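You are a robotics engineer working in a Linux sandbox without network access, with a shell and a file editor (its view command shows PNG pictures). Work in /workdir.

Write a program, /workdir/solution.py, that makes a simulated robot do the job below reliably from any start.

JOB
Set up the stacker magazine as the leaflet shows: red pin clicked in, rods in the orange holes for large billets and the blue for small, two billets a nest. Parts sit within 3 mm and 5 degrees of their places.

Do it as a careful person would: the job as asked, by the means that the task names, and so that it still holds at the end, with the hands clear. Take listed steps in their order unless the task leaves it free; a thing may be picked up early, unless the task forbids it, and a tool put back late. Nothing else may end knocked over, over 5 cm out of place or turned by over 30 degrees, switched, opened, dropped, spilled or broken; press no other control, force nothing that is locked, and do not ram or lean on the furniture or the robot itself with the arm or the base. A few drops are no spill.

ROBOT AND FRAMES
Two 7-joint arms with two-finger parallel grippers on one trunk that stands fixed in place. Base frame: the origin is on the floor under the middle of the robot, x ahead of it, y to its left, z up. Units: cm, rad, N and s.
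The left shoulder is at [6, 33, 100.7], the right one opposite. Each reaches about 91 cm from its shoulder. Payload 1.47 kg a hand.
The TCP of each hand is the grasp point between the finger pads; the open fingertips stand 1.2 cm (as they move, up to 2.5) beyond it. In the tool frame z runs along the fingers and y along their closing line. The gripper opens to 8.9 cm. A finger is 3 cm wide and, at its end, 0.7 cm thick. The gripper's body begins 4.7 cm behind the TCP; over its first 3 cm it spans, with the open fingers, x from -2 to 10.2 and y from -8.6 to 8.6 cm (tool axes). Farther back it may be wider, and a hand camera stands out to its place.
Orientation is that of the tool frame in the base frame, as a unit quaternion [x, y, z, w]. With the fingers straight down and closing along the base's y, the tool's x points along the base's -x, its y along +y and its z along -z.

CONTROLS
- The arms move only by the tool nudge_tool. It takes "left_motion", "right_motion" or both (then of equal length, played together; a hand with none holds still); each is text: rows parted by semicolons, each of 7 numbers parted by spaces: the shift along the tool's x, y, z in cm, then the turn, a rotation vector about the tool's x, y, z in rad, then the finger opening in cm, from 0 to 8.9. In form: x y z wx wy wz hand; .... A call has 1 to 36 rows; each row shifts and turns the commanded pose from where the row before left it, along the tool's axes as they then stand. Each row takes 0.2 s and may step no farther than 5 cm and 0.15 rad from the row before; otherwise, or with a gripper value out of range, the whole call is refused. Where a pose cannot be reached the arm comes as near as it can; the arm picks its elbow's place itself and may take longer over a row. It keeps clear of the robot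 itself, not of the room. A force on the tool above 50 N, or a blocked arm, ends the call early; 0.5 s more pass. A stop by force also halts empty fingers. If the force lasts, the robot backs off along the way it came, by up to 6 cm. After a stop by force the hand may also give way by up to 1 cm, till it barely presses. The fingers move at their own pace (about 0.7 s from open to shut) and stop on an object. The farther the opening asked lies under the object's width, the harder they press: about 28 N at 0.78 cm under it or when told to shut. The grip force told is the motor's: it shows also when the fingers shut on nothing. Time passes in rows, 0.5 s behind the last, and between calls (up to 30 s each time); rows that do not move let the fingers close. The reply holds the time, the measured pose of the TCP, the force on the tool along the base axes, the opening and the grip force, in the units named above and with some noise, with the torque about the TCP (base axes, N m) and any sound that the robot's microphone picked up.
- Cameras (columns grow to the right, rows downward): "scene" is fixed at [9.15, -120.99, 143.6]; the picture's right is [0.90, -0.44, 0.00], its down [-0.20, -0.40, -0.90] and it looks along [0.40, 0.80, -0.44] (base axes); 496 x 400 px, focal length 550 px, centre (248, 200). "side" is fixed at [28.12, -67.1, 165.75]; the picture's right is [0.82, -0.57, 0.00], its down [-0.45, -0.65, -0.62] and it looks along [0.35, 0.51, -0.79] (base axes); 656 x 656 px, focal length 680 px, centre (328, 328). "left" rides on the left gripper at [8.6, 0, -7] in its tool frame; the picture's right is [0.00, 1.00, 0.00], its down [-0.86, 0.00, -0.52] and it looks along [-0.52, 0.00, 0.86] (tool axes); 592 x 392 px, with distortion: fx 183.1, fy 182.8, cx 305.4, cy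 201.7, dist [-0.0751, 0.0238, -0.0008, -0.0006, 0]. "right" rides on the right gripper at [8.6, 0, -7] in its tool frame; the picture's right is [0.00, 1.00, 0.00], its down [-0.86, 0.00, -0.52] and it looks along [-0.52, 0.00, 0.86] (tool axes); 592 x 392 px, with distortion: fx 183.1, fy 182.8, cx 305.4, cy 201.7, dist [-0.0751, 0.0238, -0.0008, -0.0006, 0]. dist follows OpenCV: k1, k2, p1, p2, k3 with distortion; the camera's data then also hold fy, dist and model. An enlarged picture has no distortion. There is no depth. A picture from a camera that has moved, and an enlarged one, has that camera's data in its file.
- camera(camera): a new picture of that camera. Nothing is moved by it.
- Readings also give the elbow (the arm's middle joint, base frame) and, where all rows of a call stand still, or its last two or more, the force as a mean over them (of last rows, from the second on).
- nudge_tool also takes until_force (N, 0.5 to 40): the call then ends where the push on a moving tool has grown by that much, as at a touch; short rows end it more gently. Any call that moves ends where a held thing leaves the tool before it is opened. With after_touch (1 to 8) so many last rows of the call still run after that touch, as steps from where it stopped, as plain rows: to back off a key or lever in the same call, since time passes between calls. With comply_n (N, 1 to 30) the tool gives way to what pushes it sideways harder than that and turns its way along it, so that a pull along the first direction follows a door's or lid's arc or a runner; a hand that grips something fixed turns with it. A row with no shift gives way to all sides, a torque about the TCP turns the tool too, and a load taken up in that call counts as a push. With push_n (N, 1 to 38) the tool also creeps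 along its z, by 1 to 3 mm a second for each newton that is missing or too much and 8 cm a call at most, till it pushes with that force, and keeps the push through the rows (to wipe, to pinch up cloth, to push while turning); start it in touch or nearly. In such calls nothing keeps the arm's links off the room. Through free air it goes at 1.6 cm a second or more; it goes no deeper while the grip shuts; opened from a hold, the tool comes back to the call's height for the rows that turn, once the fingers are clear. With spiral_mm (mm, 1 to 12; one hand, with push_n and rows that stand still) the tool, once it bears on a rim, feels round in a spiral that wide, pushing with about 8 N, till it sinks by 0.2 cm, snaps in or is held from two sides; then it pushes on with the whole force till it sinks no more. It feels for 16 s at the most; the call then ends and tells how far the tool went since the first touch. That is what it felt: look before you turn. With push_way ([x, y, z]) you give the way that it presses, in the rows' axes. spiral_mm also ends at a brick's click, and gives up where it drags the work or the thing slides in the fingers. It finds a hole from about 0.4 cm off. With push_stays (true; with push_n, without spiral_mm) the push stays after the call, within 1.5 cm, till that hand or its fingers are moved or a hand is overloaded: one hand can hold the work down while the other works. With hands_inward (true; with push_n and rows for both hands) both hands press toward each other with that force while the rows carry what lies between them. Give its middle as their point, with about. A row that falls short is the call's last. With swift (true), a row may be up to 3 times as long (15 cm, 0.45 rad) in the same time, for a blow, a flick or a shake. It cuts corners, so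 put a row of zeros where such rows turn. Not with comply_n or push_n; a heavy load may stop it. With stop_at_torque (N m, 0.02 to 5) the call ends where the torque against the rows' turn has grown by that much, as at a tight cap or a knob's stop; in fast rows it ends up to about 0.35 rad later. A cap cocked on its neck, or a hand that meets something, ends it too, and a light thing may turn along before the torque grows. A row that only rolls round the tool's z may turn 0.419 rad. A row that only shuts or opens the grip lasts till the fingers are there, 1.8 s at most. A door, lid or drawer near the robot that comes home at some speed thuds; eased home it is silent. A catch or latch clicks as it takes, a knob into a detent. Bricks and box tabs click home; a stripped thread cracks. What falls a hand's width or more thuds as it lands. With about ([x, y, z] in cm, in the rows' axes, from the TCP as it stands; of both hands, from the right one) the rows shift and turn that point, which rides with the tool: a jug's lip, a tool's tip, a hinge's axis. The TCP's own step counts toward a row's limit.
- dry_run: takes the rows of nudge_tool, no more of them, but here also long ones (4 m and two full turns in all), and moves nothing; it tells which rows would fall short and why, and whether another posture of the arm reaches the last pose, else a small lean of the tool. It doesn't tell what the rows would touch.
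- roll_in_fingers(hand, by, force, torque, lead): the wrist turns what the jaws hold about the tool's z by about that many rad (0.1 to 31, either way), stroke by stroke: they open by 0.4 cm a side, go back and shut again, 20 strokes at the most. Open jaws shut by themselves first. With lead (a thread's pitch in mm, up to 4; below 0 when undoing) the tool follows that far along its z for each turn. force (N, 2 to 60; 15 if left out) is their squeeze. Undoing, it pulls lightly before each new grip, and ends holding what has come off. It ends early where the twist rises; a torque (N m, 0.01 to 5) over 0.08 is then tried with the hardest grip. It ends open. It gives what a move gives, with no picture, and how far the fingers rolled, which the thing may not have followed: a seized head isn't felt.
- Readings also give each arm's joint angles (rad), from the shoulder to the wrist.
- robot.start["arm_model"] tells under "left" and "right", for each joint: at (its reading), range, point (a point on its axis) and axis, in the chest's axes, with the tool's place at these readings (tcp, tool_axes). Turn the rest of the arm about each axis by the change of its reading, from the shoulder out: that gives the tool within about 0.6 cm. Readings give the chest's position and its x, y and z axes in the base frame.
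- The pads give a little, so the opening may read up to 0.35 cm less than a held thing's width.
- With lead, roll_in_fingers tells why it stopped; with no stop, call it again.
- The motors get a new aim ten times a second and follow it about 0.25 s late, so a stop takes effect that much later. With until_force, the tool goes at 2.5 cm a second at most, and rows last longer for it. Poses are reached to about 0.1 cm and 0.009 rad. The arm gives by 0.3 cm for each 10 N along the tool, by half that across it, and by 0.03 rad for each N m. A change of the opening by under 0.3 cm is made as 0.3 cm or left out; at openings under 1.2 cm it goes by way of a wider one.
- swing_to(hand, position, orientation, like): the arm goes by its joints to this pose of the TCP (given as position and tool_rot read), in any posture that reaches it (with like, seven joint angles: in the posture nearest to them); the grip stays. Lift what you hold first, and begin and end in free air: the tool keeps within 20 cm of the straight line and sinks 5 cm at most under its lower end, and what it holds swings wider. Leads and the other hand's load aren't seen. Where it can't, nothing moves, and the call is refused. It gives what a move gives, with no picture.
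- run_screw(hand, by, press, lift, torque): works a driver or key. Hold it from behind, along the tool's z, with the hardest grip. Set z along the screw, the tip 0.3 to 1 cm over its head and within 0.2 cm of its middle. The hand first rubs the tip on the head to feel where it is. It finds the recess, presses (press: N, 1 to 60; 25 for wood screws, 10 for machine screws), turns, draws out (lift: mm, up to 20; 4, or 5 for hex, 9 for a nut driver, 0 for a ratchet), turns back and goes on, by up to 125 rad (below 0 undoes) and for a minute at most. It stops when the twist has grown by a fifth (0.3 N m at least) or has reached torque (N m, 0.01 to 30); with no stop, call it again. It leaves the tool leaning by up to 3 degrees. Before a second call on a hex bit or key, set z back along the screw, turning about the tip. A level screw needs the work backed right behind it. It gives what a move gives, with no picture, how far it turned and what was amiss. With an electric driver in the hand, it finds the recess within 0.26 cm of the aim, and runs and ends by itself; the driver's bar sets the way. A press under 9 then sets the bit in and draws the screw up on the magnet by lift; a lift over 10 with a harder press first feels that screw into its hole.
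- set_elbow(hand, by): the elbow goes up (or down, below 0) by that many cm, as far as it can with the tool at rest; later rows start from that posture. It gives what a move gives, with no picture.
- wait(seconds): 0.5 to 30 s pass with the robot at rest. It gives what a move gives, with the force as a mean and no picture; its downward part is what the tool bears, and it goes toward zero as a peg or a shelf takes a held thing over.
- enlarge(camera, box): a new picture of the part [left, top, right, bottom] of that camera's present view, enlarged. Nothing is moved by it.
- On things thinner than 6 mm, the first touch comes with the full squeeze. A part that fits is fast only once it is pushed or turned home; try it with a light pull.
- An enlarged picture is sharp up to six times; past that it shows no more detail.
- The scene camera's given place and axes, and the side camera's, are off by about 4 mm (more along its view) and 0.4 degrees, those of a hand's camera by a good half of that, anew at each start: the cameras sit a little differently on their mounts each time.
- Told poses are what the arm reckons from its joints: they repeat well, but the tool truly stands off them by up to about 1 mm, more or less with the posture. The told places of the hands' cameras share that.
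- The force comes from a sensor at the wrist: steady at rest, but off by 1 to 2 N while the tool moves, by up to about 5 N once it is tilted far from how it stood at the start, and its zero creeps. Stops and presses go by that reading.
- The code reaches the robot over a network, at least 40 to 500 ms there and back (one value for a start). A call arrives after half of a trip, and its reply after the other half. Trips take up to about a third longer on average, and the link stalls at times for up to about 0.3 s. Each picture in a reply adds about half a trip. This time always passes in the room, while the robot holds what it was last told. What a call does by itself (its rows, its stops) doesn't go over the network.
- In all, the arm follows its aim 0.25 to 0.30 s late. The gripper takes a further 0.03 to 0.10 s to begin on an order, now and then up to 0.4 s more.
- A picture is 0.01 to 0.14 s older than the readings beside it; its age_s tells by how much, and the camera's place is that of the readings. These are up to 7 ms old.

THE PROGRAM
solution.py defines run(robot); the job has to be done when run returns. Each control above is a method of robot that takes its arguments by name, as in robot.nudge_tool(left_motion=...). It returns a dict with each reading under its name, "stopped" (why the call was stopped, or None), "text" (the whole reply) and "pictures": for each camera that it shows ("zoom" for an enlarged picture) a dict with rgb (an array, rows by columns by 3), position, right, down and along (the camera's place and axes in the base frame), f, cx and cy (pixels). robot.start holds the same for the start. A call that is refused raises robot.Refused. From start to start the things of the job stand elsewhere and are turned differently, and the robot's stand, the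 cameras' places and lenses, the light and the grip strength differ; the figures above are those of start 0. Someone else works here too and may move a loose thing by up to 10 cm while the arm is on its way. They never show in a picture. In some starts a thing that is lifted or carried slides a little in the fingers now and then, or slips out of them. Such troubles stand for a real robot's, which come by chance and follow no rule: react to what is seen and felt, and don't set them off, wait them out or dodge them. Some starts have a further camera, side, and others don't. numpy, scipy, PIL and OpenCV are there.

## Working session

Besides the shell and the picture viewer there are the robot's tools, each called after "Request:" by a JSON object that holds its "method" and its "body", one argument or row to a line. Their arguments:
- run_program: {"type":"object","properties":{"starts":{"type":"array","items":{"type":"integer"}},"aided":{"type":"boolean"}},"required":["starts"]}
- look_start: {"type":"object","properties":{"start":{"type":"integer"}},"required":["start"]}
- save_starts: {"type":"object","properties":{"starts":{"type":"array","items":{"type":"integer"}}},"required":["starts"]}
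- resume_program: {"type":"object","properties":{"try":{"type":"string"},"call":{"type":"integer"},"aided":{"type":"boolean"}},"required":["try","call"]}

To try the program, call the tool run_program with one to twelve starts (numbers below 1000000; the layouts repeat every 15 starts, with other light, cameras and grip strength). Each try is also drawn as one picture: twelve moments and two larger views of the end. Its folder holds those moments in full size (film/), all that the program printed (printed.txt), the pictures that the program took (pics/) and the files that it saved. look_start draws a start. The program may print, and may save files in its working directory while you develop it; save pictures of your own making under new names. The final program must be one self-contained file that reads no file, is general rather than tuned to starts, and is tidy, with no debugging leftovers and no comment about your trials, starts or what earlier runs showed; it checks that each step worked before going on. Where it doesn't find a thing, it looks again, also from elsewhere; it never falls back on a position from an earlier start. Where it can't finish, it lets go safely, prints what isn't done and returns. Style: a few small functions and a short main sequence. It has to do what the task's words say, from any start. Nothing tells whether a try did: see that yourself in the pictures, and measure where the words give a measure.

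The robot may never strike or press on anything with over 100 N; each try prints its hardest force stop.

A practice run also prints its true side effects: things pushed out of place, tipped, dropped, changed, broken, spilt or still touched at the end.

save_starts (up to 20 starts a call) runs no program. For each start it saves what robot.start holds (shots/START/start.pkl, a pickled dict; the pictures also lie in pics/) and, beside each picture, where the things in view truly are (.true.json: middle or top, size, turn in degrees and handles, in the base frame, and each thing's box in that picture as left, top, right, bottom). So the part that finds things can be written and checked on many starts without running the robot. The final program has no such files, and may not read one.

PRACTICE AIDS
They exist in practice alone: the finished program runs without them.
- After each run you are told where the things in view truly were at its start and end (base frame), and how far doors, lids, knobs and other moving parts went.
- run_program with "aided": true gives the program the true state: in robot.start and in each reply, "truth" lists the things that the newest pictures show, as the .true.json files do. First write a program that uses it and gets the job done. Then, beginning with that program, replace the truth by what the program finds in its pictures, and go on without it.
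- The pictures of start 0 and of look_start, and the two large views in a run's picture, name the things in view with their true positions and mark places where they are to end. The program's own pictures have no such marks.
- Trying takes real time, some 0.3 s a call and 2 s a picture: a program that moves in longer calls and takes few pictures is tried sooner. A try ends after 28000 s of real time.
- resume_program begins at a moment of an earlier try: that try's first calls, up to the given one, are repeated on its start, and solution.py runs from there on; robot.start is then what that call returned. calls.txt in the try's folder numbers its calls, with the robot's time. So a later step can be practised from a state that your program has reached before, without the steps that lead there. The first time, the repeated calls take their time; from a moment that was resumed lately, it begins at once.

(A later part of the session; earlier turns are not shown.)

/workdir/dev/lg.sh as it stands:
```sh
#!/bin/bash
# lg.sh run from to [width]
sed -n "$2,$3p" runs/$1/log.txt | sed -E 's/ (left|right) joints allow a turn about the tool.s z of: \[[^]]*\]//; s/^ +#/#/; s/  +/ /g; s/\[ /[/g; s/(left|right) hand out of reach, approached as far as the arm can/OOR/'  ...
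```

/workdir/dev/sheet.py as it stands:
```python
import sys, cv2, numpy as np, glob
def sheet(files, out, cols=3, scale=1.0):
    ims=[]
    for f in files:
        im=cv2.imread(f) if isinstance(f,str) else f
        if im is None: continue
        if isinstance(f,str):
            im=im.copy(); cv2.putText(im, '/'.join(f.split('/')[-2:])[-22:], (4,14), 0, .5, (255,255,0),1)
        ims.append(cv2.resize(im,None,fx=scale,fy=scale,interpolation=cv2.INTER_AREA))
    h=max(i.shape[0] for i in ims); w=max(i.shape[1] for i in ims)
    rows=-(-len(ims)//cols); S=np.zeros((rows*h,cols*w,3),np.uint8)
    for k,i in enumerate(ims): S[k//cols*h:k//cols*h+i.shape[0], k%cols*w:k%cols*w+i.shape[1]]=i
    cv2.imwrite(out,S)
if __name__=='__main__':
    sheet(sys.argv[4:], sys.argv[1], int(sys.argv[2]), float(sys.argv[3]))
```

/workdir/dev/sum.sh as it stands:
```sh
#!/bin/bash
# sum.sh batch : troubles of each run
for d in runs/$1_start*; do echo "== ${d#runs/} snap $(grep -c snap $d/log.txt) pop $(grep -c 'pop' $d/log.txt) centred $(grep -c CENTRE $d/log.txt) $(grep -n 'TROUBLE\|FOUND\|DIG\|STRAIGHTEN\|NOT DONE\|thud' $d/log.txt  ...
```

Request:
{"method": "run_program", "body": {
  "starts": [110,111,112,113,114,115,116,117,118,119,120,121]
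}}

```text
start 110: the program ran to its end; ended at 357 s after 165 calls; force stops 0; side effects: none; picture: runs/028_start110/film.png
truly, at the start (base frame, cm): guide rod middle [63.1, 33.6, 78.9], turned -90.0 degrees; guide rod middle [63.1, 29.0, 78.9], turned -90.0 degrees; guide rod middle [63.1, 24.4, 78.9], turned -90.0 degrees; guide rod middle [67.7, 33.6, 78.9], turned -90.0 degrees; guide rod middle [67.7, 29.0, 78.9], turned -90.0 degrees; guide rod middle [67.7, 24.4, 78.9], turned -90.0 degrees; guide rod middle [72.3, 33.6, 78.9], turned -90.0 degrees; guide rod middle [72.3, 29.0, 78.9], turned -90.0 degrees; guide rod middle [72.3, 24.4, 78.9], turned -90.0 degrees; guide rod middle [76.9, 33.6, 78.9], turned -90.0 degrees; guide rod middle [76.9, 29.0, 78.9], turned -90.0 degrees; guide rod middle [76.9, 24.4, 78.9], turned -90.0 degrees; large billet middle [69.2, -43.8, 76.0], turned -52.0 degrees; small billet middle [58.2, -37.0, 76.0], turned -14.0 degrees; large billet middle [58.7, -18.6, 76.0], turned -57.0 degrees; large billet middle [84.1, -29.2, 76.0], turned -123.0 degrees
truly, at the end (base frame, cm): guide rod middle [63.1, 33.6, 78.9], turned -90.0 degrees; guide rod middle [63.1, 29.0, 78.9], turned -90.0 degrees; guide rod middle [63.1, 24.4, 78.9], turned -90.0 degrees; guide rod middle [67.7, 33.6, 78.9], turned -90.0 degrees; guide rod middle [67.7, 29.0, 78.9], turned -90.0 degrees; guide rod middle [67.7, 24.4, 78.9], turned -90.0 degrees; guide rod middle [72.3, 33.6, 78.9], turned -90.0 degrees; guide rod middle [72.3, 29.0, 78.9], turned -90.0 degrees; guide rod middle [72.3, 24.4, 78.9], turned -90.0 degrees; guide rod middle [76.9, 33.6, 78.9], turned -90.0 degrees; guide rod middle [76.9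, 29.0, 78.9], turned -90.0 degrees; guide rod middle [76.9, 24.4, 78.9], turned -90.0 degrees; large billet middle [69.2, -43.8, 76.0], turned -52.0 degrees; small billet middle [58.2, -37.0, 76.0], turned -14.0 degrees; large billet middle [58.7, -18.6, 76.0], turned -57.0 degrees; large billet middle [84.1, -29.2, 76.0], turned -123.0 degrees
Looking again: the fingers missed a pin
Looking again: no pin is in reach
Looking again: no pin is in reach
Looking again: the fingers missed a pin
Looking again: no pin is in reach
Looking again: no pin is in reach
Looking again: no pin is in reach
Not done: still to go in: 1 x pin, 12 x rod, 4 x large billet, 2 x small billet

start 111: the program ran to its end; ended at 874 s after 432 calls; force stops 0; side effects: none; picture: runs/028_start111/film.png
truly, at the start (base frame, cm): guide rod middle [63.1, 33.6, 78.9], turned -90.0 degrees; guide rod middle [63.1, 29.0, 78.9], turned -90.0 degrees; guide rod middle [63.1, 24.4, 78.9], turned -90.0 degrees; guide rod middle [67.7, 33.6, 78.9], turned -90.0 degrees; guide rod middle [67.7, 29.0, 78.9], turned -90.0 degrees; guide rod middle [67.7, 24.4, 78.9], turned -90.0 degrees; guide rod middle [72.3, 33.6, 78.9], turned -90.0 degrees; guide rod middle [72.3, 29.0, 78.9], turned -90.0 degrees; guide rod middle [72.3, 24.4, 78.9], turned -90.0 degrees; guide rod middle [76.9, 33.6, 78.9], turned -90.0 degrees; guide rod middle [76.9, 29.0, 78.9], turned -90.0 degrees; guide rod middle [76.9, 24.4, 78.9], turned -90.0 degrees; large billet middle [58.0, -39.0, 76.0], turned -158.0 degrees; small billet middle [70.0, -52.6, 76.0], turned 138.0 degrees; large billet middle [77.0, -39.4, 76.0], turned 51.0 degrees; large billet middle [58.1, -54.2, 76.0], turned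 42.0 degrees
truly, at the end (base frame, cm): guide rod middle [75.3, -15.0, 79.7], turned -121.0 degrees; guide rod middle [72.0, -11.7, 79.7], turned -120.0 degrees; guide rod middle [72.0, -18.3, 79.7], turned -124.0 degrees; guide rod middle [73.8, -5.3, 79.7], turned -90.0 degrees; guide rod middle [70.2, -1.7, 79.7], turned -80.0 degrees; guide rod middle [68.7, -15.0, 79.7], turned -121.0 degrees; guide rod middle [72.0, 4.7, 79.7], turned -105.0 degrees; guide rod middle [73.8, -1.7, 79.7], turned -111.0 degrees; guide rod middle [70.2, -5.3, 79.7], turned -82.0 degrees; guide rod middle [75.3, 8.0, 79.7], turned -105.0 degrees; guide rod middle [72.0, 11.3, 79.7], turned -97.0 degrees; guide rod middle [68.7, 8.0, 79.7], turned -105.0 degrees; large billet middle [72.0, -15.1, 79.2], turned -102.0 degrees; small billet middle [71.8, -3.5, 79.2], turned 146.0 degrees; large billet middle [71.9, 8.0, 83.2], turned 103.0 degrees; large billet middle [72.0, 8.1, 79.2], turned 105.0 degrees

start 112: the program ran to its end; ended at 732 s after 448 calls; force stops 0; side effects: none; picture: runs/028_start112/film.png
truly, at the start (base frame, cm): guide rod middle [63.1, 48.6, 78.9], turned -90.0 degrees; guide rod middle [63.1, 44.0, 78.9], turned -90.0 degrees; guide rod middle [63.1, 39.4, 78.9], turned -90.0 degrees; guide rod middle [67.7, 48.6, 78.9], turned -90.0 degrees; guide rod middle [67.7, 44.0, 78.9], turned -90.0 degrees; guide rod middle [67.7, 39.4, 78.9], turned -90.0 degrees; guide rod middle [72.3, 48.6, 78.9], turned -90.0 degrees; guide rod middle [72.3, 44.0, 78.9], turned -90.0 degrees; guide rod middle [72.3, 39.4, 78.9], turned -90.0 degrees; guide rod middle [76.9, 48.6, 78.9], turned -90.0 degrees; guide rod middle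 [76.9, 44.0, 78.9], turned -90.0 degrees; guide rod middle [76.9, 39.4, 78.9], turned -90.0 degrees; large billet middle [79.2, -39.2, 76.0], turned 87.0 degrees; small billet middle [63.2, -22.8, 76.0], turned 29.0 degrees; large billet middle [68.0, -14.0, 76.0], turned -47.0 degrees; large billet middle [54.9, 12.4, 76.0], turned -15.0 degrees
truly, at the end (base frame, cm): guide rod middle [70.2, 13.2, 79.7], turned -83.0 degrees; guide rod middle [72.0, -3.3, 79.7], turned -114.0 degrees; guide rod middle [68.7, 0.0, 79.7], turned -127.0 degrees; guide rod middle [73.8, 13.2, 79.7], turned -98.0 degrees; guide rod middle [75.3, -0.1, 79.7], turned -105.0 degrees; guide rod middle [72.0, 3.3, 79.7], turned -120.0 degrees; guide rod middle [72.0, 26.3, 79.7], turned -91.0 degrees; guide rod middle [73.8, 9.7, 79.7], turned -82.0 degrees; guide rod middle [70.2, 9.7, 79.7], turned -97.0 degrees; guide rod middle [75.3, 23.0, 79.7], turned -90.0 degrees; guide rod middle [72.0, 19.6, 79.7], turned -97.0 degrees; guide rod middle [68.7, 23.0, 79.7], turned -106.0 degrees; large billet middle [72.0, -0.1, 83.2], turned 139.0 degrees; small billet middle [71.9, 11.4, 79.2], turned 80.0 degrees; large billet middle [71.8, 23.1, 79.2], turned -57.0 degrees; large billet middle [71.9, 0.1, 79.2], turned -32.0 degrees

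start 113: the program ran to its end; ended at 743 s after 492 calls; force stops 0; side effects: none; picture: runs/028_start113/film.png
truly, at the start (base frame, cm): guide rod middle [63.1, 18.6, 78.9], turned -90.0 degrees; guide rod middle [63.1, 14.0, 78.9], turned -90.0 degrees; guide rod middle [63.1, 9.4, 78.9], turned -90.0 degrees; guide rod middle [67.7, 18.6, 78.9], turned -90.0 degrees; guide rod middle [67.7, 14.0, 78.9], turned -90.0 degrees; guide rod middle [67.7, 9.4, 78.9], turned -90.0 degrees; guide rod middle [72.3, 18.6, 78.9], turned -90.0 degrees; guide rod middle [72.3, 14.0, 78.9], turned -90.0 degrees; guide rod middle [72.3, 9.4, 78.9], turned -90.0 degrees; guide rod middle [76.9, 18.6, 78.9], turned -90.0 degrees; guide rod middle [76.9, 14.0, 78.9], turned -90.0 degrees; guide rod middle [76.9, 9.4, 78.9], turned -90.0 degrees; large billet middle [75.1, -53.4, 76.0], turned 14.0 degrees; small billet middle [65.8, -61.5, 76.0], turned -157.0 degrees; large billet middle [91.2, -44.9, 76.0], turned -176.0 degrees; large billet middle [61.2, -49.5, 76.0], turned 27.0 degrees
truly, at the end (base frame, cm): guide rod middle [72.0, -33.3, 79.7], turned -123.0 degrees; guide rod middle [72.0, -26.7, 79.7], turned -128.0 degrees; guide rod middle [75.3, -30.0, 79.7], turned -135.0 degrees; guide rod middle [68.6, -30.0, 79.7], turned -127.0 degrees; guide rod middle [70.2, -20.3, 79.7], turned -113.0 degrees; guide rod middle [73.8, -20.3, 79.7], turned -30.0 degrees; guide rod middle [72.0, -10.4, 79.7], turned -105.0 degrees; guide rod middle [70.2, -16.7, 79.7], turned -105.0 degrees; guide rod middle [73.7, -16.8, 79.7], turned -99.0 degrees; guide rod middle [75.3, -7.1, 79.7], turned -101.0 degrees; guide rod middle [72.0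, -3.7, 79.7], turned -105.0 degrees; guide rod middle [68.7, -7.0, 79.7], turned -105.0 degrees; large billet middle [72.0, -30.1, 79.2], turned 78.0 degrees; small billet middle [71.9, -18.5, 83.2], turned -133.0 degrees; large billet middle [71.8, -30.1, 83.2], turned -124.0 degrees; large billet middle [72.0, -7.2, 83.2], turned 87.0 degrees

start 114: the program ran to its end; ended at 693 s after 452 calls; force stops 0; side effects: none; picture: runs/028_start114/film.png
truly, at the start (base frame, cm): guide rod middle [63.1, 28.6, 78.9], turned -90.0 degrees; guide rod middle [63.1, 24.0, 78.9], turned -90.0 degrees; guide rod middle [63.1, 19.4, 78.9], turned -90.0 degrees; guide rod middle [67.7, 28.6, 78.9], turned -90.0 degrees; guide rod middle [67.7, 24.0, 78.9], turned -90.0 degrees; guide rod middle [67.7, 19.4, 78.9], turned -90.0 degrees; guide rod middle [72.3, 28.6, 78.9], turned -90.0 degrees; guide rod middle [72.3, 24.0, 78.9], turned -90.0 degrees; guide rod middle [72.3, 19.4, 78.9], turned -90.0 degrees; guide rod middle [76.9, 28.6, 78.9], turned -90.0 degrees; guide rod middle [76.9, 24.0, 78.9], turned -90.0 degrees; guide rod middle [76.9, 19.4, 78.9], turned -90.0 degrees; large billet middle [75.9, -41.3, 76.0], turned 119.0 degrees; small billet middle [77.7, -59.9, 76.0], turned 115.0 degrees; large billet middle [55.6, -35.3, 76.0], turned 175.0 degrees; large billet middle [85.3, -40.3, 76.0], turned 75.0 degrees
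truly, at the end (base frame, cm): guide rod middle [73.8, -10.3, 79.7], turned -90.0 degrees; guide rod middle [72.0, -16.7, 79.7], turned -123.0 degrees; guide rod middle [75.3, -20.0, 79.7], turned -121.0 degrees; guide rod middle [70.2, -6.7, 79.7], turned -83.0 degrees; guide rod middle [72.0, -23.3, 79.7], turned -112.0 degrees; guide rod middle [68.7, -20.0, 79.7], turned -115.0 degrees; guide rod middle [72.0, 6.3, 79.7], turned -104.0 degrees; guide rod middle [73.8, -6.7, 79.7], turned -113.0 degrees; guide rod middle [70.2, -10.3, 79.7], turned -84.0 degrees; guide rod middle [75.4, 2.9, 79.7], turned -103.0 degrees; guide rod middle [72.0, -0.3, 79.7], turned -105.0 degrees; guide rod middle [68.7, 3.0, 79.7], turned -104.0 degrees; large billet middle [72.2, 2.8, 79.2], turned 167.0 degrees; small billet middle [72.0, -8.4, 83.2], turned 140.0 degrees; large billet middle [72.1, -20.1, 79.2], turned -148.0 degrees; large billet middle [71.9, -20.0, 83.2], turned 126.0 degrees

start 115: the program ran to its end; ended at 887 s after 452 calls; force stops 0; side effects: none; picture: runs/028_start115/film.png
truly, at the start (base frame, cm): guide rod middle [63.1, 28.6, 78.9], turned -90.0 degrees; guide rod middle [63.1, 24.0, 78.9], turned -90.0 degrees; guide rod middle [63.1, 19.4, 78.9], turned -90.0 degrees; guide rod middle [67.7, 28.6, 78.9], turned -90.0 degrees; guide rod middle [67.7, 24.0, 78.9], turned -90.0 degrees; guide rod middle [67.7, 19.4, 78.9], turned -90.0 degrees; guide rod middle [72.3, 28.6, 78.9], turned -90.0 degrees; guide rod middle [72.3, 24.0, 78.9], turned -90.0 degrees; guide rod middle [72.3, 19.4, 78.9], turned -90.0 degrees; guide rod middle [76.9, 28.6, 78.9], turned -90.0 degrees; guide rod middle [76.9, 24.0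, 78.9], turned -90.0 degrees; guide rod middle [76.9, 19.4, 78.9], turned -90.0 degrees; large billet middle [56.6, -20.0, 76.0], turned -178.0 degrees; small billet middle [76.1, -52.7, 76.0], turned 62.0 degrees; large billet middle [83.9, -41.2, 76.0], turned 2.0 degrees; large billet middle [61.9, -56.4, 76.0], turned 105.0 degrees
truly, at the end (base frame, cm): guide rod middle [73.8, -10.3, 79.7], turned -90.0 degrees; guide rod middle [72.0, -16.7, 79.7], turned -124.0 degrees; guide rod middle [75.3, -20.0, 79.7], turned -135.0 degrees; guide rod middle [73.8, -6.8, 79.7], turned -112.0 degrees; guide rod middle [72.0, -23.3, 79.7], turned -113.0 degrees; guide rod middle [68.7, -20.0, 79.7], turned -101.0 degrees; guide rod middle [72.0, -0.4, 79.7], turned -113.0 degrees; guide rod middle [70.2, -6.8, 79.7], turned -82.0 degrees; guide rod middle [70.2, -10.3, 79.7], turned -104.0 degrees; guide rod middle [75.4, 3.0, 79.7], turned -103.0 degrees; guide rod middle [72.0, 6.3, 79.7], turned -105.0 degrees; guide rod middle [68.7, 2.9, 79.7], turned -105.0 degrees; large billet middle [72.2, 2.9, 83.2], turned -147.0 degrees; small billet middle [72.1, -8.5, 79.2], turned 74.0 degrees; large billet middle [72.0, -20.2, 83.2], turned 55.0 degrees; large billet middle [72.1, -20.1, 79.2], turned 172.0 degrees

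start 116: the program ran to its end; ended at 753 s after 504 calls; force stops 0; side effects: none; picture: runs/028_start116/film.png
truly, at the start (base frame, cm): guide rod middle [63.1, 28.6, 78.9], turned -90.0 degrees; guide rod middle [63.1, 24.0, 78.9], turned -90.0 degrees; guide rod middle [63.1, 19.4, 78.9], turned -90.0 degrees; guide rod middle [67.7, 28.6, 78.9], turned -90.0 degrees; guide rod middle [67.7, 24.0, 78.9], turned -90.0 degrees; guide rod middle [67.7, 19.4, 78.9], turned -90.0 degrees; guide rod middle [72.3, 28.6, 78.9], turned -90.0 degrees; guide rod middle [72.3, 24.0, 78.9], turned -90.0 degrees; guide rod middle [72.3, 19.4, 78.9], turned -90.0 degrees; guide rod middle [76.9, 28.6, 78.9], turned -90.0 degrees; guide rod middle [76.9, 24.0, 78.9], turned -90.0 degrees; guide rod middle [76.9, 19.4, 78.9], turned -90.0 degrees; large billet middle [72.1, -35.2, 76.0], turned 87.0 degrees; small billet middle [58.6, -44.5, 76.0], turned 9.0 degrees; large billet middle [61.2, -52.8, 76.0], turned 70.0 degrees; large billet middle [84.6, -54.4, 76.0], turned -79.0 degrees
truly, at the end (base frame, cm): guide rod middle [73.8, -10.3, 79.7], turned -98.0 degrees; guide rod middle [75.3, -20.0, 79.7], turned -127.0 degrees; guide rod middle [72.0, -23.4, 79.7], turned -127.0 degrees; guide rod middle [73.8, -6.7, 79.7], turned -120.0 degrees; guide rod middle [72.0, -16.7, 79.7], turned -97.0 degrees; guide rod middle [68.6, -20.0, 79.7], turned -113.0 degrees; guide rod middle [72.0, -0.3, 79.7], turned -105.0 degrees; guide rod middle [70.2, -6.7, 79.7], turned -90.0 degrees; guide rod middle [70.2, -10.3, 79.7], turned -97.0 degrees; guide rod middle [75.3, 3.0, 79.7], turned -112.0 degrees; guide rod middle [72.0, 6.3,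 79.7], turned -112.0 degrees; guide rod middle [68.7, 3.0, 79.7], turned -112.0 degrees; large billet middle [71.9, 2.9, 79.2], turned 131.0 degrees; small billet middle [72.0, -8.5, 83.2], turned 23.0 degrees; large billet middle [72.1, -20.0, 79.2], turned 136.0 degrees; large billet middle [71.7, -20.2, 83.2], turned -18.0 degrees

start 117: the program ran to its end; ended at 771 s after 533 calls; force stops 0; side effects: none; picture: runs/028_start117/film.png
truly, at the start (base frame, cm): guide rod middle [63.1, 38.6, 78.9], turned -90.0 degrees; guide rod middle [63.1, 34.0, 78.9], turned -90.0 degrees; guide rod middle [63.1, 29.4, 78.9], turned -90.0 degrees; guide rod middle [67.7, 38.6, 78.9], turned -90.0 degrees; guide rod middle [67.7, 34.0, 78.9], turned -90.0 degrees; guide rod middle [67.7, 29.4, 78.9], turned -90.0 degrees; guide rod middle [72.3, 38.6, 78.9], turned -90.0 degrees; guide rod middle [72.3, 34.0, 78.9], turned -90.0 degrees; guide rod middle [72.3, 29.4, 78.9], turned -90.0 degrees; guide rod middle [76.9, 38.6, 78.9], turned -90.0 degrees; guide rod middle [76.9, 34.0, 78.9], turned -90.0 degrees; guide rod middle [76.9, 29.4, 78.9], turned -90.0 degrees; large billet middle [74.4, -36.6, 76.0], turned -109.0 degrees; small billet middle [88.6, -27.0, 76.0], turned -49.0 degrees; large billet middle [86.2, -3.5, 76.0], turned 138.0 degrees; large billet middle [49.5, -30.3, 76.0], turned 94.0 degrees
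truly, at the end (base frame, cm): guide rod middle [75.3, -10.0, 79.7], turned -94.0 degrees; guide rod middle [72.0, -13.3, 79.7], turned -116.0 degrees; guide rod middle [68.6, -10.0, 79.7], turned -127.0 degrees; guide rod middle [73.8, -0.3, 79.7], turned -83.0 degrees; guide rod middle [70.2, -0.3, 79.7], turned -82.0 degrees; guide rod middle [72.0, -6.7, 79.7], turned -120.0 degrees; guide rod middle [72.0, 16.3, 79.7], turned -98.0 degrees; guide rod middle [73.8, 3.3, 79.7], turned -101.0 degrees; guide rod middle [70.2, 3.2, 79.7], turned -87.0 degrees; guide rod middle [75.3, 13.0, 79.7], turned -98.0 degrees; guide rod middle [72.0, 9.7, 79.7], turned -98.0 degrees; guide rod middle [68.7, 13.0, 79.7], turned -101.0 degrees; large billet middle [72.0, 12.9, 83.2], turned -59.0 degrees; small billet middle [72.0, 1.5, 83.2], turned -56.0 degrees; large billet middle [71.9, -10.1, 83.2], turned 168.0 degrees; large billet middle [71.9, -10.1, 79.2], turned 146.0 degrees
Looking again: a rod was lost in lifting
Looking again: a rod was lost in lifting
Looking again: a large billet was lost in lifting
Looking again: a large billet was lost in lifting
Looking again: a large billet has been moved

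start 118: the program ran to its end; ended at 724 s after 492 calls; force stops 0; side effects: none; picture: runs/028_start118/film.png
truly, at the start (base frame, cm): guide rod middle [63.1, 23.6, 78.9], turned -90.0 degrees; guide rod middle [63.1, 19.0, 78.9], turned -90.0 degrees; guide rod middle [63.1, 14.4, 78.9], turned -90.0 degrees; guide rod middle [67.7, 23.6, 78.9], turned -90.0 degrees; guide rod middle [67.7, 19.0, 78.9], turned -90.0 degrees; guide rod middle [67.7, 14.4, 78.9], turned -90.0 degrees; guide rod middle [72.3, 23.6, 78.9], turned -90.0 degrees; guide rod middle [72.3, 19.0, 78.9], turned -90.0 degrees; guide rod middle [72.3, 14.4, 78.9], turned -90.0 degrees; guide rod middle [76.9, 23.6, 78.9], turned -90.0 degrees; guide rod middle [76.9, 19.0, 78.9], turned -90.0 degrees; guide rod middle [76.9, 14.4, 78.9], turned -90.0 degrees; large billet middle [84.3, -42.8, 76.0], turned -78.0 degrees; small billet middle [56.2, -21.8, 76.0], turned 51.0 degrees; large billet middle [56.2, -40.1, 76.0], turned 173.0 degrees; large billet middle [71.7, -42.8, 76.0], turned 121.0 degrees
truly, at the end (base frame, cm): guide rod middle [72.0, -21.7, 79.7], turned -120.0 degrees; guide rod middle [72.0, -28.4, 79.7], turned -113.0 degrees; guide rod middle [75.3, -25.1, 79.7], turned -128.0 degrees; guide rod middle [73.8, -11.7, 79.7], turned -105.0 degrees; guide rod middle [68.6, -25.1, 79.7], turned -120.0 degrees; guide rod middle [73.8, -15.3, 79.7], turned -38.0 degrees; guide rod middle [72.0, -5.4, 79.7], turned -112.0 degrees; guide rod middle [70.2, -11.8, 79.7], turned -90.0 degrees; guide rod middle [70.2, -15.3, 79.7], turned -83.0 degrees; guide rod middle [75.3, -2.0, 79.7], turned -112.0 degrees; guide rod middle [72.0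, 1.3, 79.7], turned -102.0 degrees; guide rod middle [68.7, -2.0, 79.7], turned -101.0 degrees; large billet middle [71.9, -2.2, 79.2], turned -37.0 degrees; small billet middle [72.0, -13.5, 83.2], turned 33.0 degrees; large billet middle [71.9, -25.1, 79.2], turned -135.0 degrees; large billet middle [71.9, -2.0, 83.2], turned 171.0 degrees

start 119: the program ran to its end; ended at 814 s after 494 calls; force stops 0; side effects: none; picture: runs/028_start119/film.png
truly, at the start (base frame, cm): guide rod middle [63.1, 33.6, 78.9], turned -90.0 degrees; guide rod middle [63.1, 29.0, 78.9], turned -90.0 degrees; guide rod middle [63.1, 24.4, 78.9], turned -90.0 degrees; guide rod middle [67.7, 33.6, 78.9], turned -90.0 degrees; guide rod middle [67.7, 29.0, 78.9], turned -90.0 degrees; guide rod middle [67.7, 24.4, 78.9], turned -90.0 degrees; guide rod middle [72.3, 33.6, 78.9], turned -90.0 degrees; guide rod middle [72.3, 29.0, 78.9], turned -90.0 degrees; guide rod middle [72.3, 24.4, 78.9], turned -90.0 degrees; guide rod middle [76.9, 33.6, 78.9], turned -90.0 degrees; guide rod middle [76.9, 29.0, 78.9], turned -90.0 degrees; guide rod middle [76.9, 24.4, 78.9], turned -90.0 degrees; large billet middle [61.4, -28.6, 76.0], turned 88.0 degrees; small billet middle [53.0, -35.5, 76.0], turned 5.0 degrees; large billet middle [67.5, -38.2, 76.0], turned -89.0 degrees; large billet middle [71.3, -47.5, 76.0], turned 111.0 degrees
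truly, at the end (base frame, cm): guide rod middle [70.2, -1.8, 79.7], turned -83.0 degrees; guide rod middle [75.3, -15.0, 79.7], turned -122.0 degrees; guide rod middle [72.0, -18.4, 79.7], turned -120.0 degrees; guide rod middle [73.8, -5.3, 79.7], turned -90.0 degrees; guide rod middle [72.0, -11.7, 79.7], turned -121.0 degrees; guide rod middle [68.7, -15.0, 79.7], turned -119.0 degrees; guide rod middle [72.0, 4.6, 79.7], turned -105.0 degrees; guide rod middle [73.8, -1.7, 79.7], turned -112.0 degrees; guide rod middle [70.2, -5.3, 79.7], turned -81.0 degrees; guide rod middle [75.3, 8.0, 79.7], turned -105.0 degrees; guide rod middle [72.0, 11.3, 79.7], turned -101.0 degrees; guide rod middle [68.7, 8.0, 79.7], turned -107.0 degrees; large billet middle [72.0, 8.0, 83.2], turned 125.0 degrees; small billet middle [72.0, -3.7, 79.2], turned 11.0 degrees; large billet middle [72.0, -15.2, 83.2], turned -36.0 degrees; large billet middle [71.8, 7.9, 79.2], turned 169.0 degrees
Looking again: a pin has been moved
Looking again: the right hand was stopped on its way
Looking again: a small billet was lost in lifting

start 120: the program ran to its end; ended at 810 s after 475 calls; force stops 0; side effects: none; picture: runs/028_start120/film.png
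truly, at the start (base frame, cm): guide rod middle [63.1, 28.6, 78.9], turned -90.0 degrees; guide rod middle [63.1, 24.0, 78.9], turned -90.0 degrees; guide rod middle [63.1, 19.4, 78.9], turned -90.0 degrees; guide rod middle [67.7, 28.6, 78.9], turned -90.0 degrees; guide rod middle [67.7, 24.0, 78.9], turned -90.0 degrees; guide rod middle [67.7, 19.4, 78.9], turned -90.0 degrees; guide rod middle [72.3, 28.6, 78.9], turned -90.0 degrees; guide rod middle [72.3, 24.0, 78.9], turned -90.0 degrees; guide rod middle [72.3, 19.4, 78.9], turned -90.0 degrees; guide rod middle [76.9, 28.6, 78.9], turned -90.0 degrees; guide rod middle [76.9, 24.0, 78.9], turned -90.0 degrees; guide rod middle [76.9, 19.4, 78.9], turned -90.0 degrees; large billet middle [67.5, -35.6, 76.0], turned -75.0 degrees; small billet middle [64.2, -55.1, 76.0], turned -129.0 degrees; large billet middle [84.5, -39.7, 76.0], turned -73.0 degrees; large billet middle [54.8, -40.1, 76.0], turned 82.0 degrees
truly, at the end (base frame, cm): guide rod middle [70.2, -10.3, 79.7], turned -90.0 degrees; guide rod middle [75.3, -20.1, 79.7], turned -120.0 degrees; guide rod middle [72.0, -23.3, 79.7], turned -113.0 degrees; guide rod middle [73.8, -10.3, 79.7], turned -90.0 degrees; guide rod middle [72.0, -16.7, 79.7], turned -92.0 degrees; guide rod middle [68.7, -20.0, 79.7], turned -113.0 degrees; guide rod middle [72.0, -0.3, 79.7], turned -112.0 degrees; guide rod middle [73.8, -6.8, 79.7], turned -113.0 degrees; guide rod middle [70.2, -6.7, 79.7], turned -82.0 degrees; guide rod middle [75.3, 3.0, 79.7], turned -105.0 degrees; guide rod middle [72.0, 6.3, 79.7], turned -105.0 degrees; guide rod middle [68.7, 3.0, 79.7], turned -105.0 degrees; large billet middle [71.8, -20.0, 79.2], turned -33.0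 degrees; small billet middle [72.0, -8.6, 79.2], turned -100.0 degrees; large billet middle [71.8, -20.1, 83.2], turned -21.0 degrees; large billet middle [71.9, 3.0, 79.2], turned 135.0 degrees

start 121: the program ran to its end; ended at 703 s after 476 calls; force stops 0; side effects: none; picture: runs/028_start121/film.png
truly, at the start (base frame, cm): guide rod middle [63.1, 28.6, 78.9], turned -90.0 degrees; guide rod middle [63.1, 24.0, 78.9], turned -90.0 degrees; guide rod middle [63.1, 19.4, 78.9], turned -90.0 degrees; guide rod middle [67.7, 28.6, 78.9], turned -90.0 degrees; guide rod middle [67.7, 24.0, 78.9], turned -90.0 degrees; guide rod middle [67.7, 19.4, 78.9], turned -90.0 degrees; guide rod middle [72.3, 28.6, 78.9], turned -90.0 degrees; guide rod middle [72.3, 24.0, 78.9], turned -90.0 degrees; guide rod middle [72.3, 19.4, 78.9], turned -90.0 degrees; guide rod middle [76.9, 28.6, 78.9], turned -90.0 degrees; guide rod middle [76.9, 24.0, 78.9], turned -90.0 degrees; guide rod middle [76.9, 19.4, 78.9], turned -90.0 degrees; large billet middle [83.4, -45.8, 76.0], turned 48.0 degrees; small billet middle [72.1, -52.2, 76.0], turned 49.0 degrees; large billet middle [55.2, -19.1, 76.0], turned -25.0 degrees; large billet middle [69.0, -42.0, 76.0], turned -150.0 degrees
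truly, at the end (base frame, cm): guide rod middle [73.8, -10.3, 79.7], turned -90.0 degrees; guide rod middle [75.3, -20.0, 79.7], turned -109.0 degrees; guide rod middle [72.0, -23.3, 79.7], turned -158.0 degrees; guide rod middle [70.2, -6.7, 79.7], turned -83.0 degrees; guide rod middle [72.0, -16.7, 79.7], turned -92.0 degrees; guide rod middle [68.7, -20.0, 79.7], turned -115.0 degrees; guide rod middle [72.0, -0.4, 79.7], turned -113.0 degrees; guide rod middle [73.8, -6.7, 79.7], turned -113.0 degrees; guide rod middle [70.2, -10.3, 79.7], turned -84.0 degrees; guide rod middle [75.3, 3.0, 79.7], turned -105.0 degrees; guide rod middle [72.0, 6.3, 79.7], turned -101.0 degrees; guide rod middle [68.6, 3.0, 79.7], turned -101.0 degrees; large billet middle [72.0, 2.8, 83.2], turned 101.0 degrees; small billet middle [71.9, -8.5, 79.2], turned 59.0 degrees; large billet middle [71.8, -20.1, 79.2], turned 13.0 degrees; large billet middle [71.8, 3.0, 79.2], turned -103.0 degrees
Looking again: a rod was lost in lifting
```

```bash
cd /workdir && bash dev/sum.sh 028 | cut -c1-200; grep -n 'MOVE\|TROUBLE\|pin \[' runs/028_start110/log.txt | sed -E 's/ +/ /g' | cut -c1-170; n=$(grep -n 'MOVE' runs/028_start110/log.txt | head -1 | cut -d: -f1); bash dev/lg.sh 028_start110 $((n-3)) $((n+12)) 220
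```

```text
== 028_start110 snap 0 pop 0 centred 0 77:the fingers missed a pin|96:no pin is in reach|112:no pin is in reach|151:the fingers missed a pin|183:no pin is in reach|212:no pin is in reach|241:no pin is
== 028_start111 snap 1 pop 0 centred 4 
== 028_start112 snap 1 pop 0 centred 6 
== 028_start113 snap 1 pop 0 centred 6 
== 028_start114 snap 1 pop 0 centred 5 
== 028_start115 snap 1 pop 0 centred 4 
== 028_start116 snap 1 pop 0 centred 4 
== 028_start117 snap 1 pop 0 centred 4 259:a rod was lost in lifting|383:a rod was lost in lifting|463:a large billet was lost in lifting|492:a large billet was lost in lifting|570:a large billet has 
== 028_start118 snap 1 pop 0 centred 6 
== 028_start119 snap 1 pop 0 centred 3 76:a pin has been moved|472: #352 t592 r [65.23 -0.66 91.21] y14 t28 w2.69/2.7 F [ 2. -1. 0.] |473:the right hand was stopped on its way|502:a small billet was l
== 028_start120 snap 1 pop 0 centred 5 
== 028_start121 snap 1 pop 0 centred 4 384:a rod was lost in lifting|
69: pin [85.67 37.87 75.19] 0.85 [85.42 37.67 75.19] -21.0
70:MOVE left pin [85.42 37.67 75.19] y-33 t30 w 1.0 -> [59.76 0.52 75.19] y0 t30 rise 0.0 cost 6.96 STAGE real 194
73: pin [85.42 37.67 75.19] 0.87 [85.42 37.72 75.19] -21.0
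77:TROUBLE the fingers missed a pin
96:TROUBLE no pin is in reach
112:TROUBLE no pin is in reach
143: pin [85.53 37.19 75.19] 0.81 [85.43 37.29 75.19] -24.0
144:MOVE left pin [85.43 37.29 75.19] y-36 t30 w 1.0 -> [59.76 0.52 75.19] y0 t30 rise 0.0 cost 11.3 STAGE real 340
147: pin [85.43 37.29 75.19] 0.83 [85.38 37.29 75.19] -24.0
151:TROUBLE the fingers missed a pin
183:TROUBLE no pin is in reach
212:TROUBLE no pin is in reach
241:TROUBLE no pin is in reach
#49 t103 l [80.55 39.96 91.05] y-33 t30 w8.88/8.9 F [0. 0. 0.] {'swing': 0.03} E39
#50 shot left
 pin [85.67 37.87 75.19] 0.85 [85.42 37.67 75.19] -21.0
MOVE left pin [85.42 37.67 75.19] y-33 t30 w 1.0 -> [59.76 0.52 75.19] y0 t30 rise 0.0 cost 6.96 STAGE real 194
#51 t112 l [80.32 39.69 81.1 ] y-33 t30 w2.48/2.5 F [-0. 0. 1.] {'until_force': 8} E40
#52 shot left
 pin [85.42 37.67 75.19] 0.87 [85.42 37.72 75.19] -21.0
#53 t116 l [80.3 39.79 77.21] y-33 t30 w2.48/2.5 F [0. -0. 1.] {'until_force': 6} E40
#54 t117 l [80.3 39.75 77.1 ] y-33 t30 w0.00/0.1 F [0. 0. 1.] E40
#55 t119 l [80.29 39.82 90.99] y-33 t30 w0.00/0.1 F [0. 0. 0.] E39
TROUBLE the fingers missed a pin
#56 t121 l [80.26 39.77 94.73] y-33 t30 w0.00/0.1 F [-0. 0. 0.] E39
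#57 t123 l [71.13 25.23 100.68] y-17 t23 w0.00/0.1 F [-0. 0. 0.] {'swing': 0.01} E32
#58 t125 l [61.93 10.51 106.68] y0 t30 w0.00/0.1 F [0. 0. 0.] {'swing': 0.11} E30
#59 t126 l [61.98 10.49 106.68] y0 t30 w8.88/8.9 F [0. 0. 0.] E30
#60 shot left
```

```bash
cd /workdir && grep -n 'calibrate' runs/028_start116/log.txt | cut -c1-170; n=$(grep -n CENTRE runs/028_start116/log.txt | head -1 | cut -d: -f1); bash dev/lg.sh 028_start116 $((n-4)) 9999 130 | grep -v 'shot\|until_force' | head -60; n=$(grep -n 'stopped on its way' runs/028_start119/log.txt | head -1 | cut -d: -f1); bash dev/lg.sh 028_start119 $((n-10)) $((n+2)) 260
```

```text
17:calibrate [-0.07  0.35 -0.51  0.01 -0.    0.01 71.84 -8.51 77.38 -0.02] [21, 17, 24, 15] 0.57
18:calibrate [-0.06  0.35 -0.51  0.01 -0.    0.01 71.84 -8.51 77.39 -0.02] [21, 17, 24, 15] 0.59
32:calibrate [ 0.09 -0.04 -0.06 -0.   -0.    0.   72.04 -8.61 77.26 -0.01] [24, 17, 24, 17] 0.17
33:calibrate [ 0.07 -0.03 -0.07 -0.    0.    0.   72.04 -8.61 77.27 -0.  ] [24, 17, 24, 17] 0.12
#480 t725 r [71.67 2.55 91.1 ] y45 t30 w8.88/8.9 F [-0. 0. 1.] E-23
#481 t726 r [71.68 2.54 91.11] y45 t30 w8.88/8.9 F [-0. 0. 1.] E-23
 circle [72.07 2.94 85.33] off [-0.11 -0.1 ] r 2.572 of 2.60 score 0.70 share 1.00 True
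CENTRE large billet [-0.11 -0.1 0. ] drift [0. 0. 0.] 
#483 t728 r [71.45 -0.18 91.09] y32 t30 w8.88/8.9 F [-0. 0. 1.] {'swing': 0.04} E-22
#484 t729 r [71.39 -3.01 91.12] y20 t34 w8.88/8.9 F [-0. -0. 1.] {'swing': 0.02} E-20
#485 t730 r [71.25 -5.83 91.08] y8 t41 w8.88/8.9 F [0. -0. 0.] {'swing': 0.01} E-18
#486 t731 r [71.08 -8.61 91.07] y-1 t50 w8.88/8.9 F [0. 0. 1.] {'swing': 0.06} E-16
#487 t732 r [71.11 -8.57 91.09] y-1 t50 w8.88/8.9 F [-0. -0. 1.] E-15
 circle [71.94 -8.56 85.33] off [0.44 -0.08] r 1.795 of 1.80 score 0.54 share 0.82 True
CENTRE small billet [0.38 -0.08 0. ] drift [0.06 0. 0. ] 
#490 t736 r [71.5 -8.61 86.51] y-1 t50 w3.59/3.2 F [-0. -0. 1.] E-14
#492 t738 r [71.13 -8.49 86.54] y-1 t50 w4.51/4.5 F [-0. -0. 1.] E-14
#493 t740 r [71.16 -8.54 91.11] y-1 t50 w4.51/4.5 F [-0. -0. 1.] E-16
#494 t741 r [71.15 -8.54 91.09] y-1 t50 w4.51/4.5 F [-0. -0. 1.] E-15
 circle [71.94 -8.56 85.33] off [0.11 0.04] r 1.793 of 1.80 score 0.50 share 0.90 True
CENTRE small billet [0.05 0.04 0. ] drift [0.06 0. 0. ] 
#496 t743 r [71.24 -11.45 91.09] y5 t39 w4.51/4.5 F [-0. -0. 1.] {'swing': 0.02} E-20
#497 t744 r [71.27 -14.49 91.19] y16 t29 w4.51/4.5 F [-0. 0. 1.] {'swing': 0.01} E-24
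#498 t746 r [71.32 -17.49 91.18] y29 t26 w4.51/4.5 F [-0. -0. 1.] {'swing': 0.01} E-28
#499 t747 r [71.46 -20.44 91.15] y44 t30 w4.51/4.5 F [-0. 0. 1.] {'swing': 0.01} E-32
#500 t748 r [71.45 -20.47 91.11] y44 t30 w8.84/8.9 F [-0. -0. 1.] E-32
#501 t749 r [71.45 -20.47 91.11] y44 t30 w8.84/8.9 F [-0. 0. 1.] E-32
 circle [71.81 -20.06 85.33] off [-0.06 -0.1 ] r 2.552 of 2.60 score 0.69 share 0.92 True
CENTRE large billet [-0.06 -0.1 0. ] drift [0. 0. 0.] 
#503 t751 r [71.43 -20.41 94.7 ] y44 t30 w8.84/8.9 F [-0. 0. 1.] E-32
#504 t753 r [33.96 -32.99 107.71] y0 t0 w8.84/8.9 F [-0. -0. 1.] {'swing': 0.01} E-33
#346 shot right
 circle [53.96 2. 78.06] off [0.07 -0.17] r 1.769 of 1.80 score 0.91 share 1.00 True
MOVE right small billet [54.03 1.83 78.06] y37 t30 w 3.6 -> [71.96 -3.55 81.26] y-0 t30 rise 5.0 cost 19.0 real 800
#347 t584 r [53.65 1.45 82.77] y38 t30 w5.75/5.8 F [0. 0. 0.] {'until_force': 8} E-24
#348 shot right
 circle [54.03 1.83 78.06] off [0. -0.03] r 1.782 of 1.80 score 0.90 share 0.95 True
#349 t587 r [53.58 1.53 78.7 ] y37 t30 w5.75/5.8 F [0. -0. 0.] {'until_force': 6} E-22
#350 t588 r [53.58 1.51 78.72] y37 t30 w3.59/2.7 F [0. -0. 1.] E-22
#351 t590 r [53.55 1.52 91.08] y37 t30 w3.59/2.7 F [0. -0. -1.] E-27
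#352 t592 r [65.23 -0.66 91.21] y14 t28 w2.69/2.7 F [2. -1. 0.] {'swing': 0.31} E-24 heard: thud stopped (right hand): the held thing left the tool
TROUBLE the right hand was stopped on its way
#353 t593 r [64.96 -0.53 94.69] y15 t28 w2.69/2.7 F [0. 0. -0.] E-24
#354 t594 r [62.03 -17.59 106.75] y0 t30 w2.69/2.7 F [0. -1. -0.] {'swing': 0.04} E-32
```

```bash
cd /workdir && python - <<'E'
import re,glob
for f in sorted(glob.glob('runs/02[378]_*/log.txt')):
    L=[l for l in open(f) if l.startswith('calibrate')]
    o=[]
    for l in L[1::2]:
        v=list(map(float,re.search(r'\[(.*?)\]',l)[1].split())); o.append('%5.2f %5.2f %5.2f %5.2f r%s'%(v[6]-72,v[7]-round(v[7]*2)/2,v[8]-77.2,v[9],l.split()[-1]))
    print(f[5:17],' | '.join(o))
E
cat dev/pk.py; python dev/pk.py tmp/o.png 2 0.8 runs/028_start110 50 52
```

```text
023_start52/ -0.02 -0.02  0.02  0.00 r0.15 |  0.10  0.04  0.11  0.00 r0.16
023_start53/  0.03 -0.14  0.11 -0.00 r0.12 |  0.00 -0.03  0.29 -0.00 r0.33
023_start55/ -0.05 -0.03 -0.04 -0.01 r0.14 | -0.08 -0.03 -0.01 -0.00 r0.16
023_start56/  0.02 -0.07 -0.04 -0.00 r0.13 | -0.07 -0.08 -0.05 -0.00 r0.18
023_start57/  0.03  0.00  0.04 -0.00 r0.18 |  0.04  0.00 -0.05  0.00 r0.22
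023_start58/ -0.07  0.07  0.11 -0.00 r0.36 |  0.03 -0.11 -0.02 -0.01 r0.12
027_start100 -0.02  0.08  0.09 -0.00 r0.19 |  0.04 -0.13  0.10 -0.00 r0.13
027_start101  0.02  0.00  0.03  0.00 r0.2 |  0.00  0.04 -0.01 -0.01 r0.23
027_start102  0.02  0.03  0.04 -0.00 r0.16 |  0.00 -0.02  0.09 -0.00 r0.14
027_start103 -0.07 -0.05  0.04  0.00 r0.14 |  0.07 -0.09  0.05 -0.00 r0.21
027_start104 -0.03 -0.04  0.03 -0.00 r0.14 |  0.07  0.02  0.03 -0.00 r0.13
027_start105  0.04  0.01  0.07  0.00 r0.23 | -0.09  0.01 -0.03  0.01 r0.17
027_start106  0.05 -0.10  0.02 -0.00 r0.17 |  0.03 -0.05  0.02 -0.00 r0.14
027_start107  0.07 -0.08  0.08  0.00 r0.12 | -0.11  0.05  0.06  0.00 r0.15
027_start108 -0.01  0.03  0.20  0.00 r0.13 | -0.05  0.00  0.04 -0.00 r0.16
027_start109  0.05 -0.08  0.13  0.00 r0.17 | -0.02  0.03  0.11 -0.01 r0.22
028_start110 -0.11  0.09 -0.11  0.00 r0.13 |  0.03 -0.05  0.08 -0.00 r0.13
028_start111  0.01  0.04 -0.03  0.00 r0.21 |  0.02  0.03 -0.08 -0.00 r0.18
028_start112  0.04  0.03 -0.02  0.00 r0.17 |  0.17  0.19  0.06  0.01 r0.17
028_start113 -0.07 -0.21 -0.07 -0.00 r0.21 | -0.20 -0.02  0.08 -0.01 r0.74
028_start114  0.02 -0.08 -0.01 -0.01 r0.3 |  0.05 -0.08  0.29 -0.00 r0.16
028_start115  0.12 -0.07  0.24 -0.00 r0.3 | -0.06  0.02 -0.13  0.00 r0.14
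028_start116 -0.16 -0.01  0.19 -0.02 r0.59 |  0.04 -0.11  0.07 -0.00 r0.12
028_start117  0.01 -0.05  0.10 -0.00 r0.13 |  0.02  0.03  0.03  0.00 r0.14
028_start118  0.00  0.00  0.24 -0.00 r0.48 | -0.03 -0.13  0.25  0.00 r0.2
028_start119 -0.05 -0.07  0.01 -0.00 r0.12 | -0.02 -0.03  0.11 -0.01 r0.24
028_start120 -0.16  0.02  0.05 -0.00 r0.2 |  0.10 -0.10 -0.03 -0.01 r0.15
028_start121  0.02  0.04  0.11  0.00 r0.14 | -0.04 -0.01  0.11 -0.01 r0.17
import sys,pickle,cv2,numpy as np
sys.path.insert(0,'/workdir/dev')
from sheet import sheet
# usage: pk.py out cols scale run n1 n2 ...
out,cols,scale,run=sys.argv[1:5]
ims=[]
for n in sys.argv[5:]:
    d=pickle.load(open(f'{run}/s{int(n):03d}.pkl','rb')); im=d['rgb'][...,::-1].copy(); cv2.putText(im,n,(5,22),0,.8,(255,255,0),2); ims.append(im)
sheet(ims,out,int(cols),float(scale))
```

View /workdir/tmp/o.png

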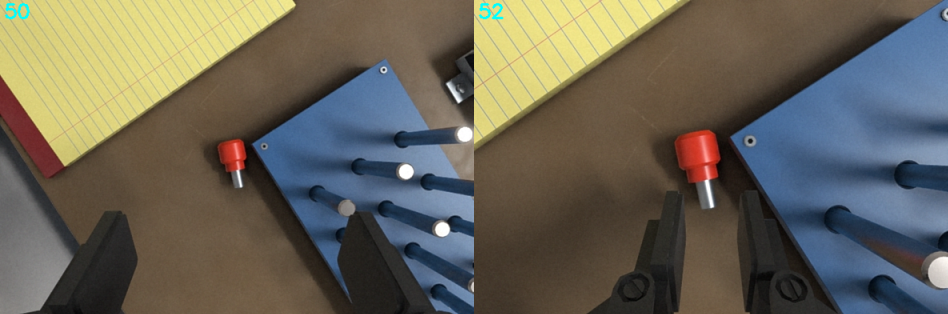

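```bash
cd /workdir && for d in runs/*_start{5,20,35,50,65}; do [ -f $d/log.txt ] && { echo == $d; grep -m1 -A9 'MOVE.*pin' $d/log.txt | sed -E 's/ +/ /g' | cut -c1-170 | grep -v shot; }; done 2>/dev/null | tail -32; for s in 100 106 114; do d=$(ls -d runs/02[78]_start$s); grep -m1 -A7 'MOVE.*pin' $d/log.txt | sed -E 's/ +/ /g' | cut -c1-130 | grep -v 'shot\|until_force.: 8'; done; grep -h 'pin' data/20/truth.json 2>/dev/null | head -c 300; ls data/20 | head -30
```

```text
== runs/006_start20
== runs/022_start50
MOVE left pin [85.16 37.78 75.26] y-33 t30 w 1.0 -> [58.73 5.51 75.26] y-12 t30 rise 0.0 cost 5.83 STAGE real 105
 #44 t78 l [79.99 39.81 81.26] y-33 t30 w2.39/2.4 F [-1. 1. -0.] E39
 pin [85.16 37.78 75.26] 0.9 [85.16 37.83 75.26] -21.0
 #46 t81 l [80.02 39.89 77.17] y-33 t30 w2.39/2.4 F [-1. 1. 0.] {'until_force': 6} E39
 #47 t82 l [80.02 39.9 77.17] y-33 t30 w0.00/0.1 F [-2. 1. -0.] E40
TROUBLE the fingers missed a pin
 #48 t83 l [80.02 39.9 77.17] y-33 t30 w1.01/1.0 F [-1. 1. 0.] E40
 #49 t85 l [80.04 39.88 91.15] y-33 t30 w1.01/1.0 F [-1. 1. -0.] E39
MOVE left pin [79.25 33.28 75.29] y-48 t20 w 1.0 -> [55.89 -6.12 75.29] y-135 t20 rise 0.0 cost 6.05 STAGE real 103
 pin [79.25 33.28 75.29] 0.88 [79.25 33.33 75.29] -48.0
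 #44 t77 l [75.64 37.24 77.23] y-48 t20 w2.37/2.4 F [ 1. 0. -0.] {'until_force': 6} E38
 #45 t78 l [75.64 37.25 77.24] y-48 t20 w0.99/0.1 F [ 1. 0. -0.] E38
 #46 t80 l [75.64 37.33 91.08] y-48 t20 w0.99/0.1 F [ 1. 0. -0.] E37
 #47 t82 l [67.62 17.63 91.05] y-91 t18 w0.99/0.1 F [ 0. 0. -1.] {'swing': 0.02} E31
MOVE left pin [75.54 33.41 75.22] y45 t20 w 1.0 -> [ 55.92 -10.16 75.22] y45 t20 rise 0.0 cost 6.88 STAGE real 112
 pin [75.54 33.41 75.22] 0.87 [75.49 33.41 75.22] -135.0
 #44 t80 l [78.84 36.64 77.17] y45 t20 w2.35/2.4 F [-0. -0. 0.] {'until_force': 6} E31
 #45 t81 l [78.84 36.63 77.16] y45 t20 w0.99/0.1 F [-0. 0. 0.] E31
 #46 t83 l [78.75 36.62 91.06] y45 t20 w0.99/0.1 F [-0. -0. -0.] E31
 #47 t84 l [68.86 14.84 91.02] y45 t19 w0.99/0.1 F [-0. -0. -0.] {'swing': 0.01} E25
MOVE left pin [71.74 34.09 75.34] y-39 t5 w 1.0 -> [ 55.91 -10.13 75.34] y-135 t5 rise 0.0 cost 7.86 STAGE real 141
 pin [71.74 34.09 75.34] 0.89 [71.74 34. 75.34] -54.0
 #46 t89 l [68.57 38.02 77.06] y-39 t5 w2.48/2.5 F [ 0. 0. -0.] {'until_force': 6} E36
 #47 t90 l [68.56 38.02 77.05] y-39 t5 w0.99/0.1 F [ 0. 0. -0.] E36
 #48 t92 l [68.59 38.02 91.16] y-39 t5 w0.99/0.1 F [-0. 0. -0.] E35
 #49 t94 l [64.02 15.72 91.15] y-87 t4 w0.96/0.1 F [-1. 0. -0.] {'swing': 0.02} E29
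B0.pkl
B0.png
B1.pkl
B1.png
B2.pkl
B2.png
B3.pkl
B3.png
FL.pkl
FL.png
FR.pkl
FR.png
K0.pkl
K0.png
K1.pkl
K1.png
K2.pkl
K2.png
L0.pkl
L0.png
L1.pkl
L1.png
L2.pkl
L2.png
R0.pkl
R0.png
R1.pkl
R1.png
R2.pkl
R2.png
```

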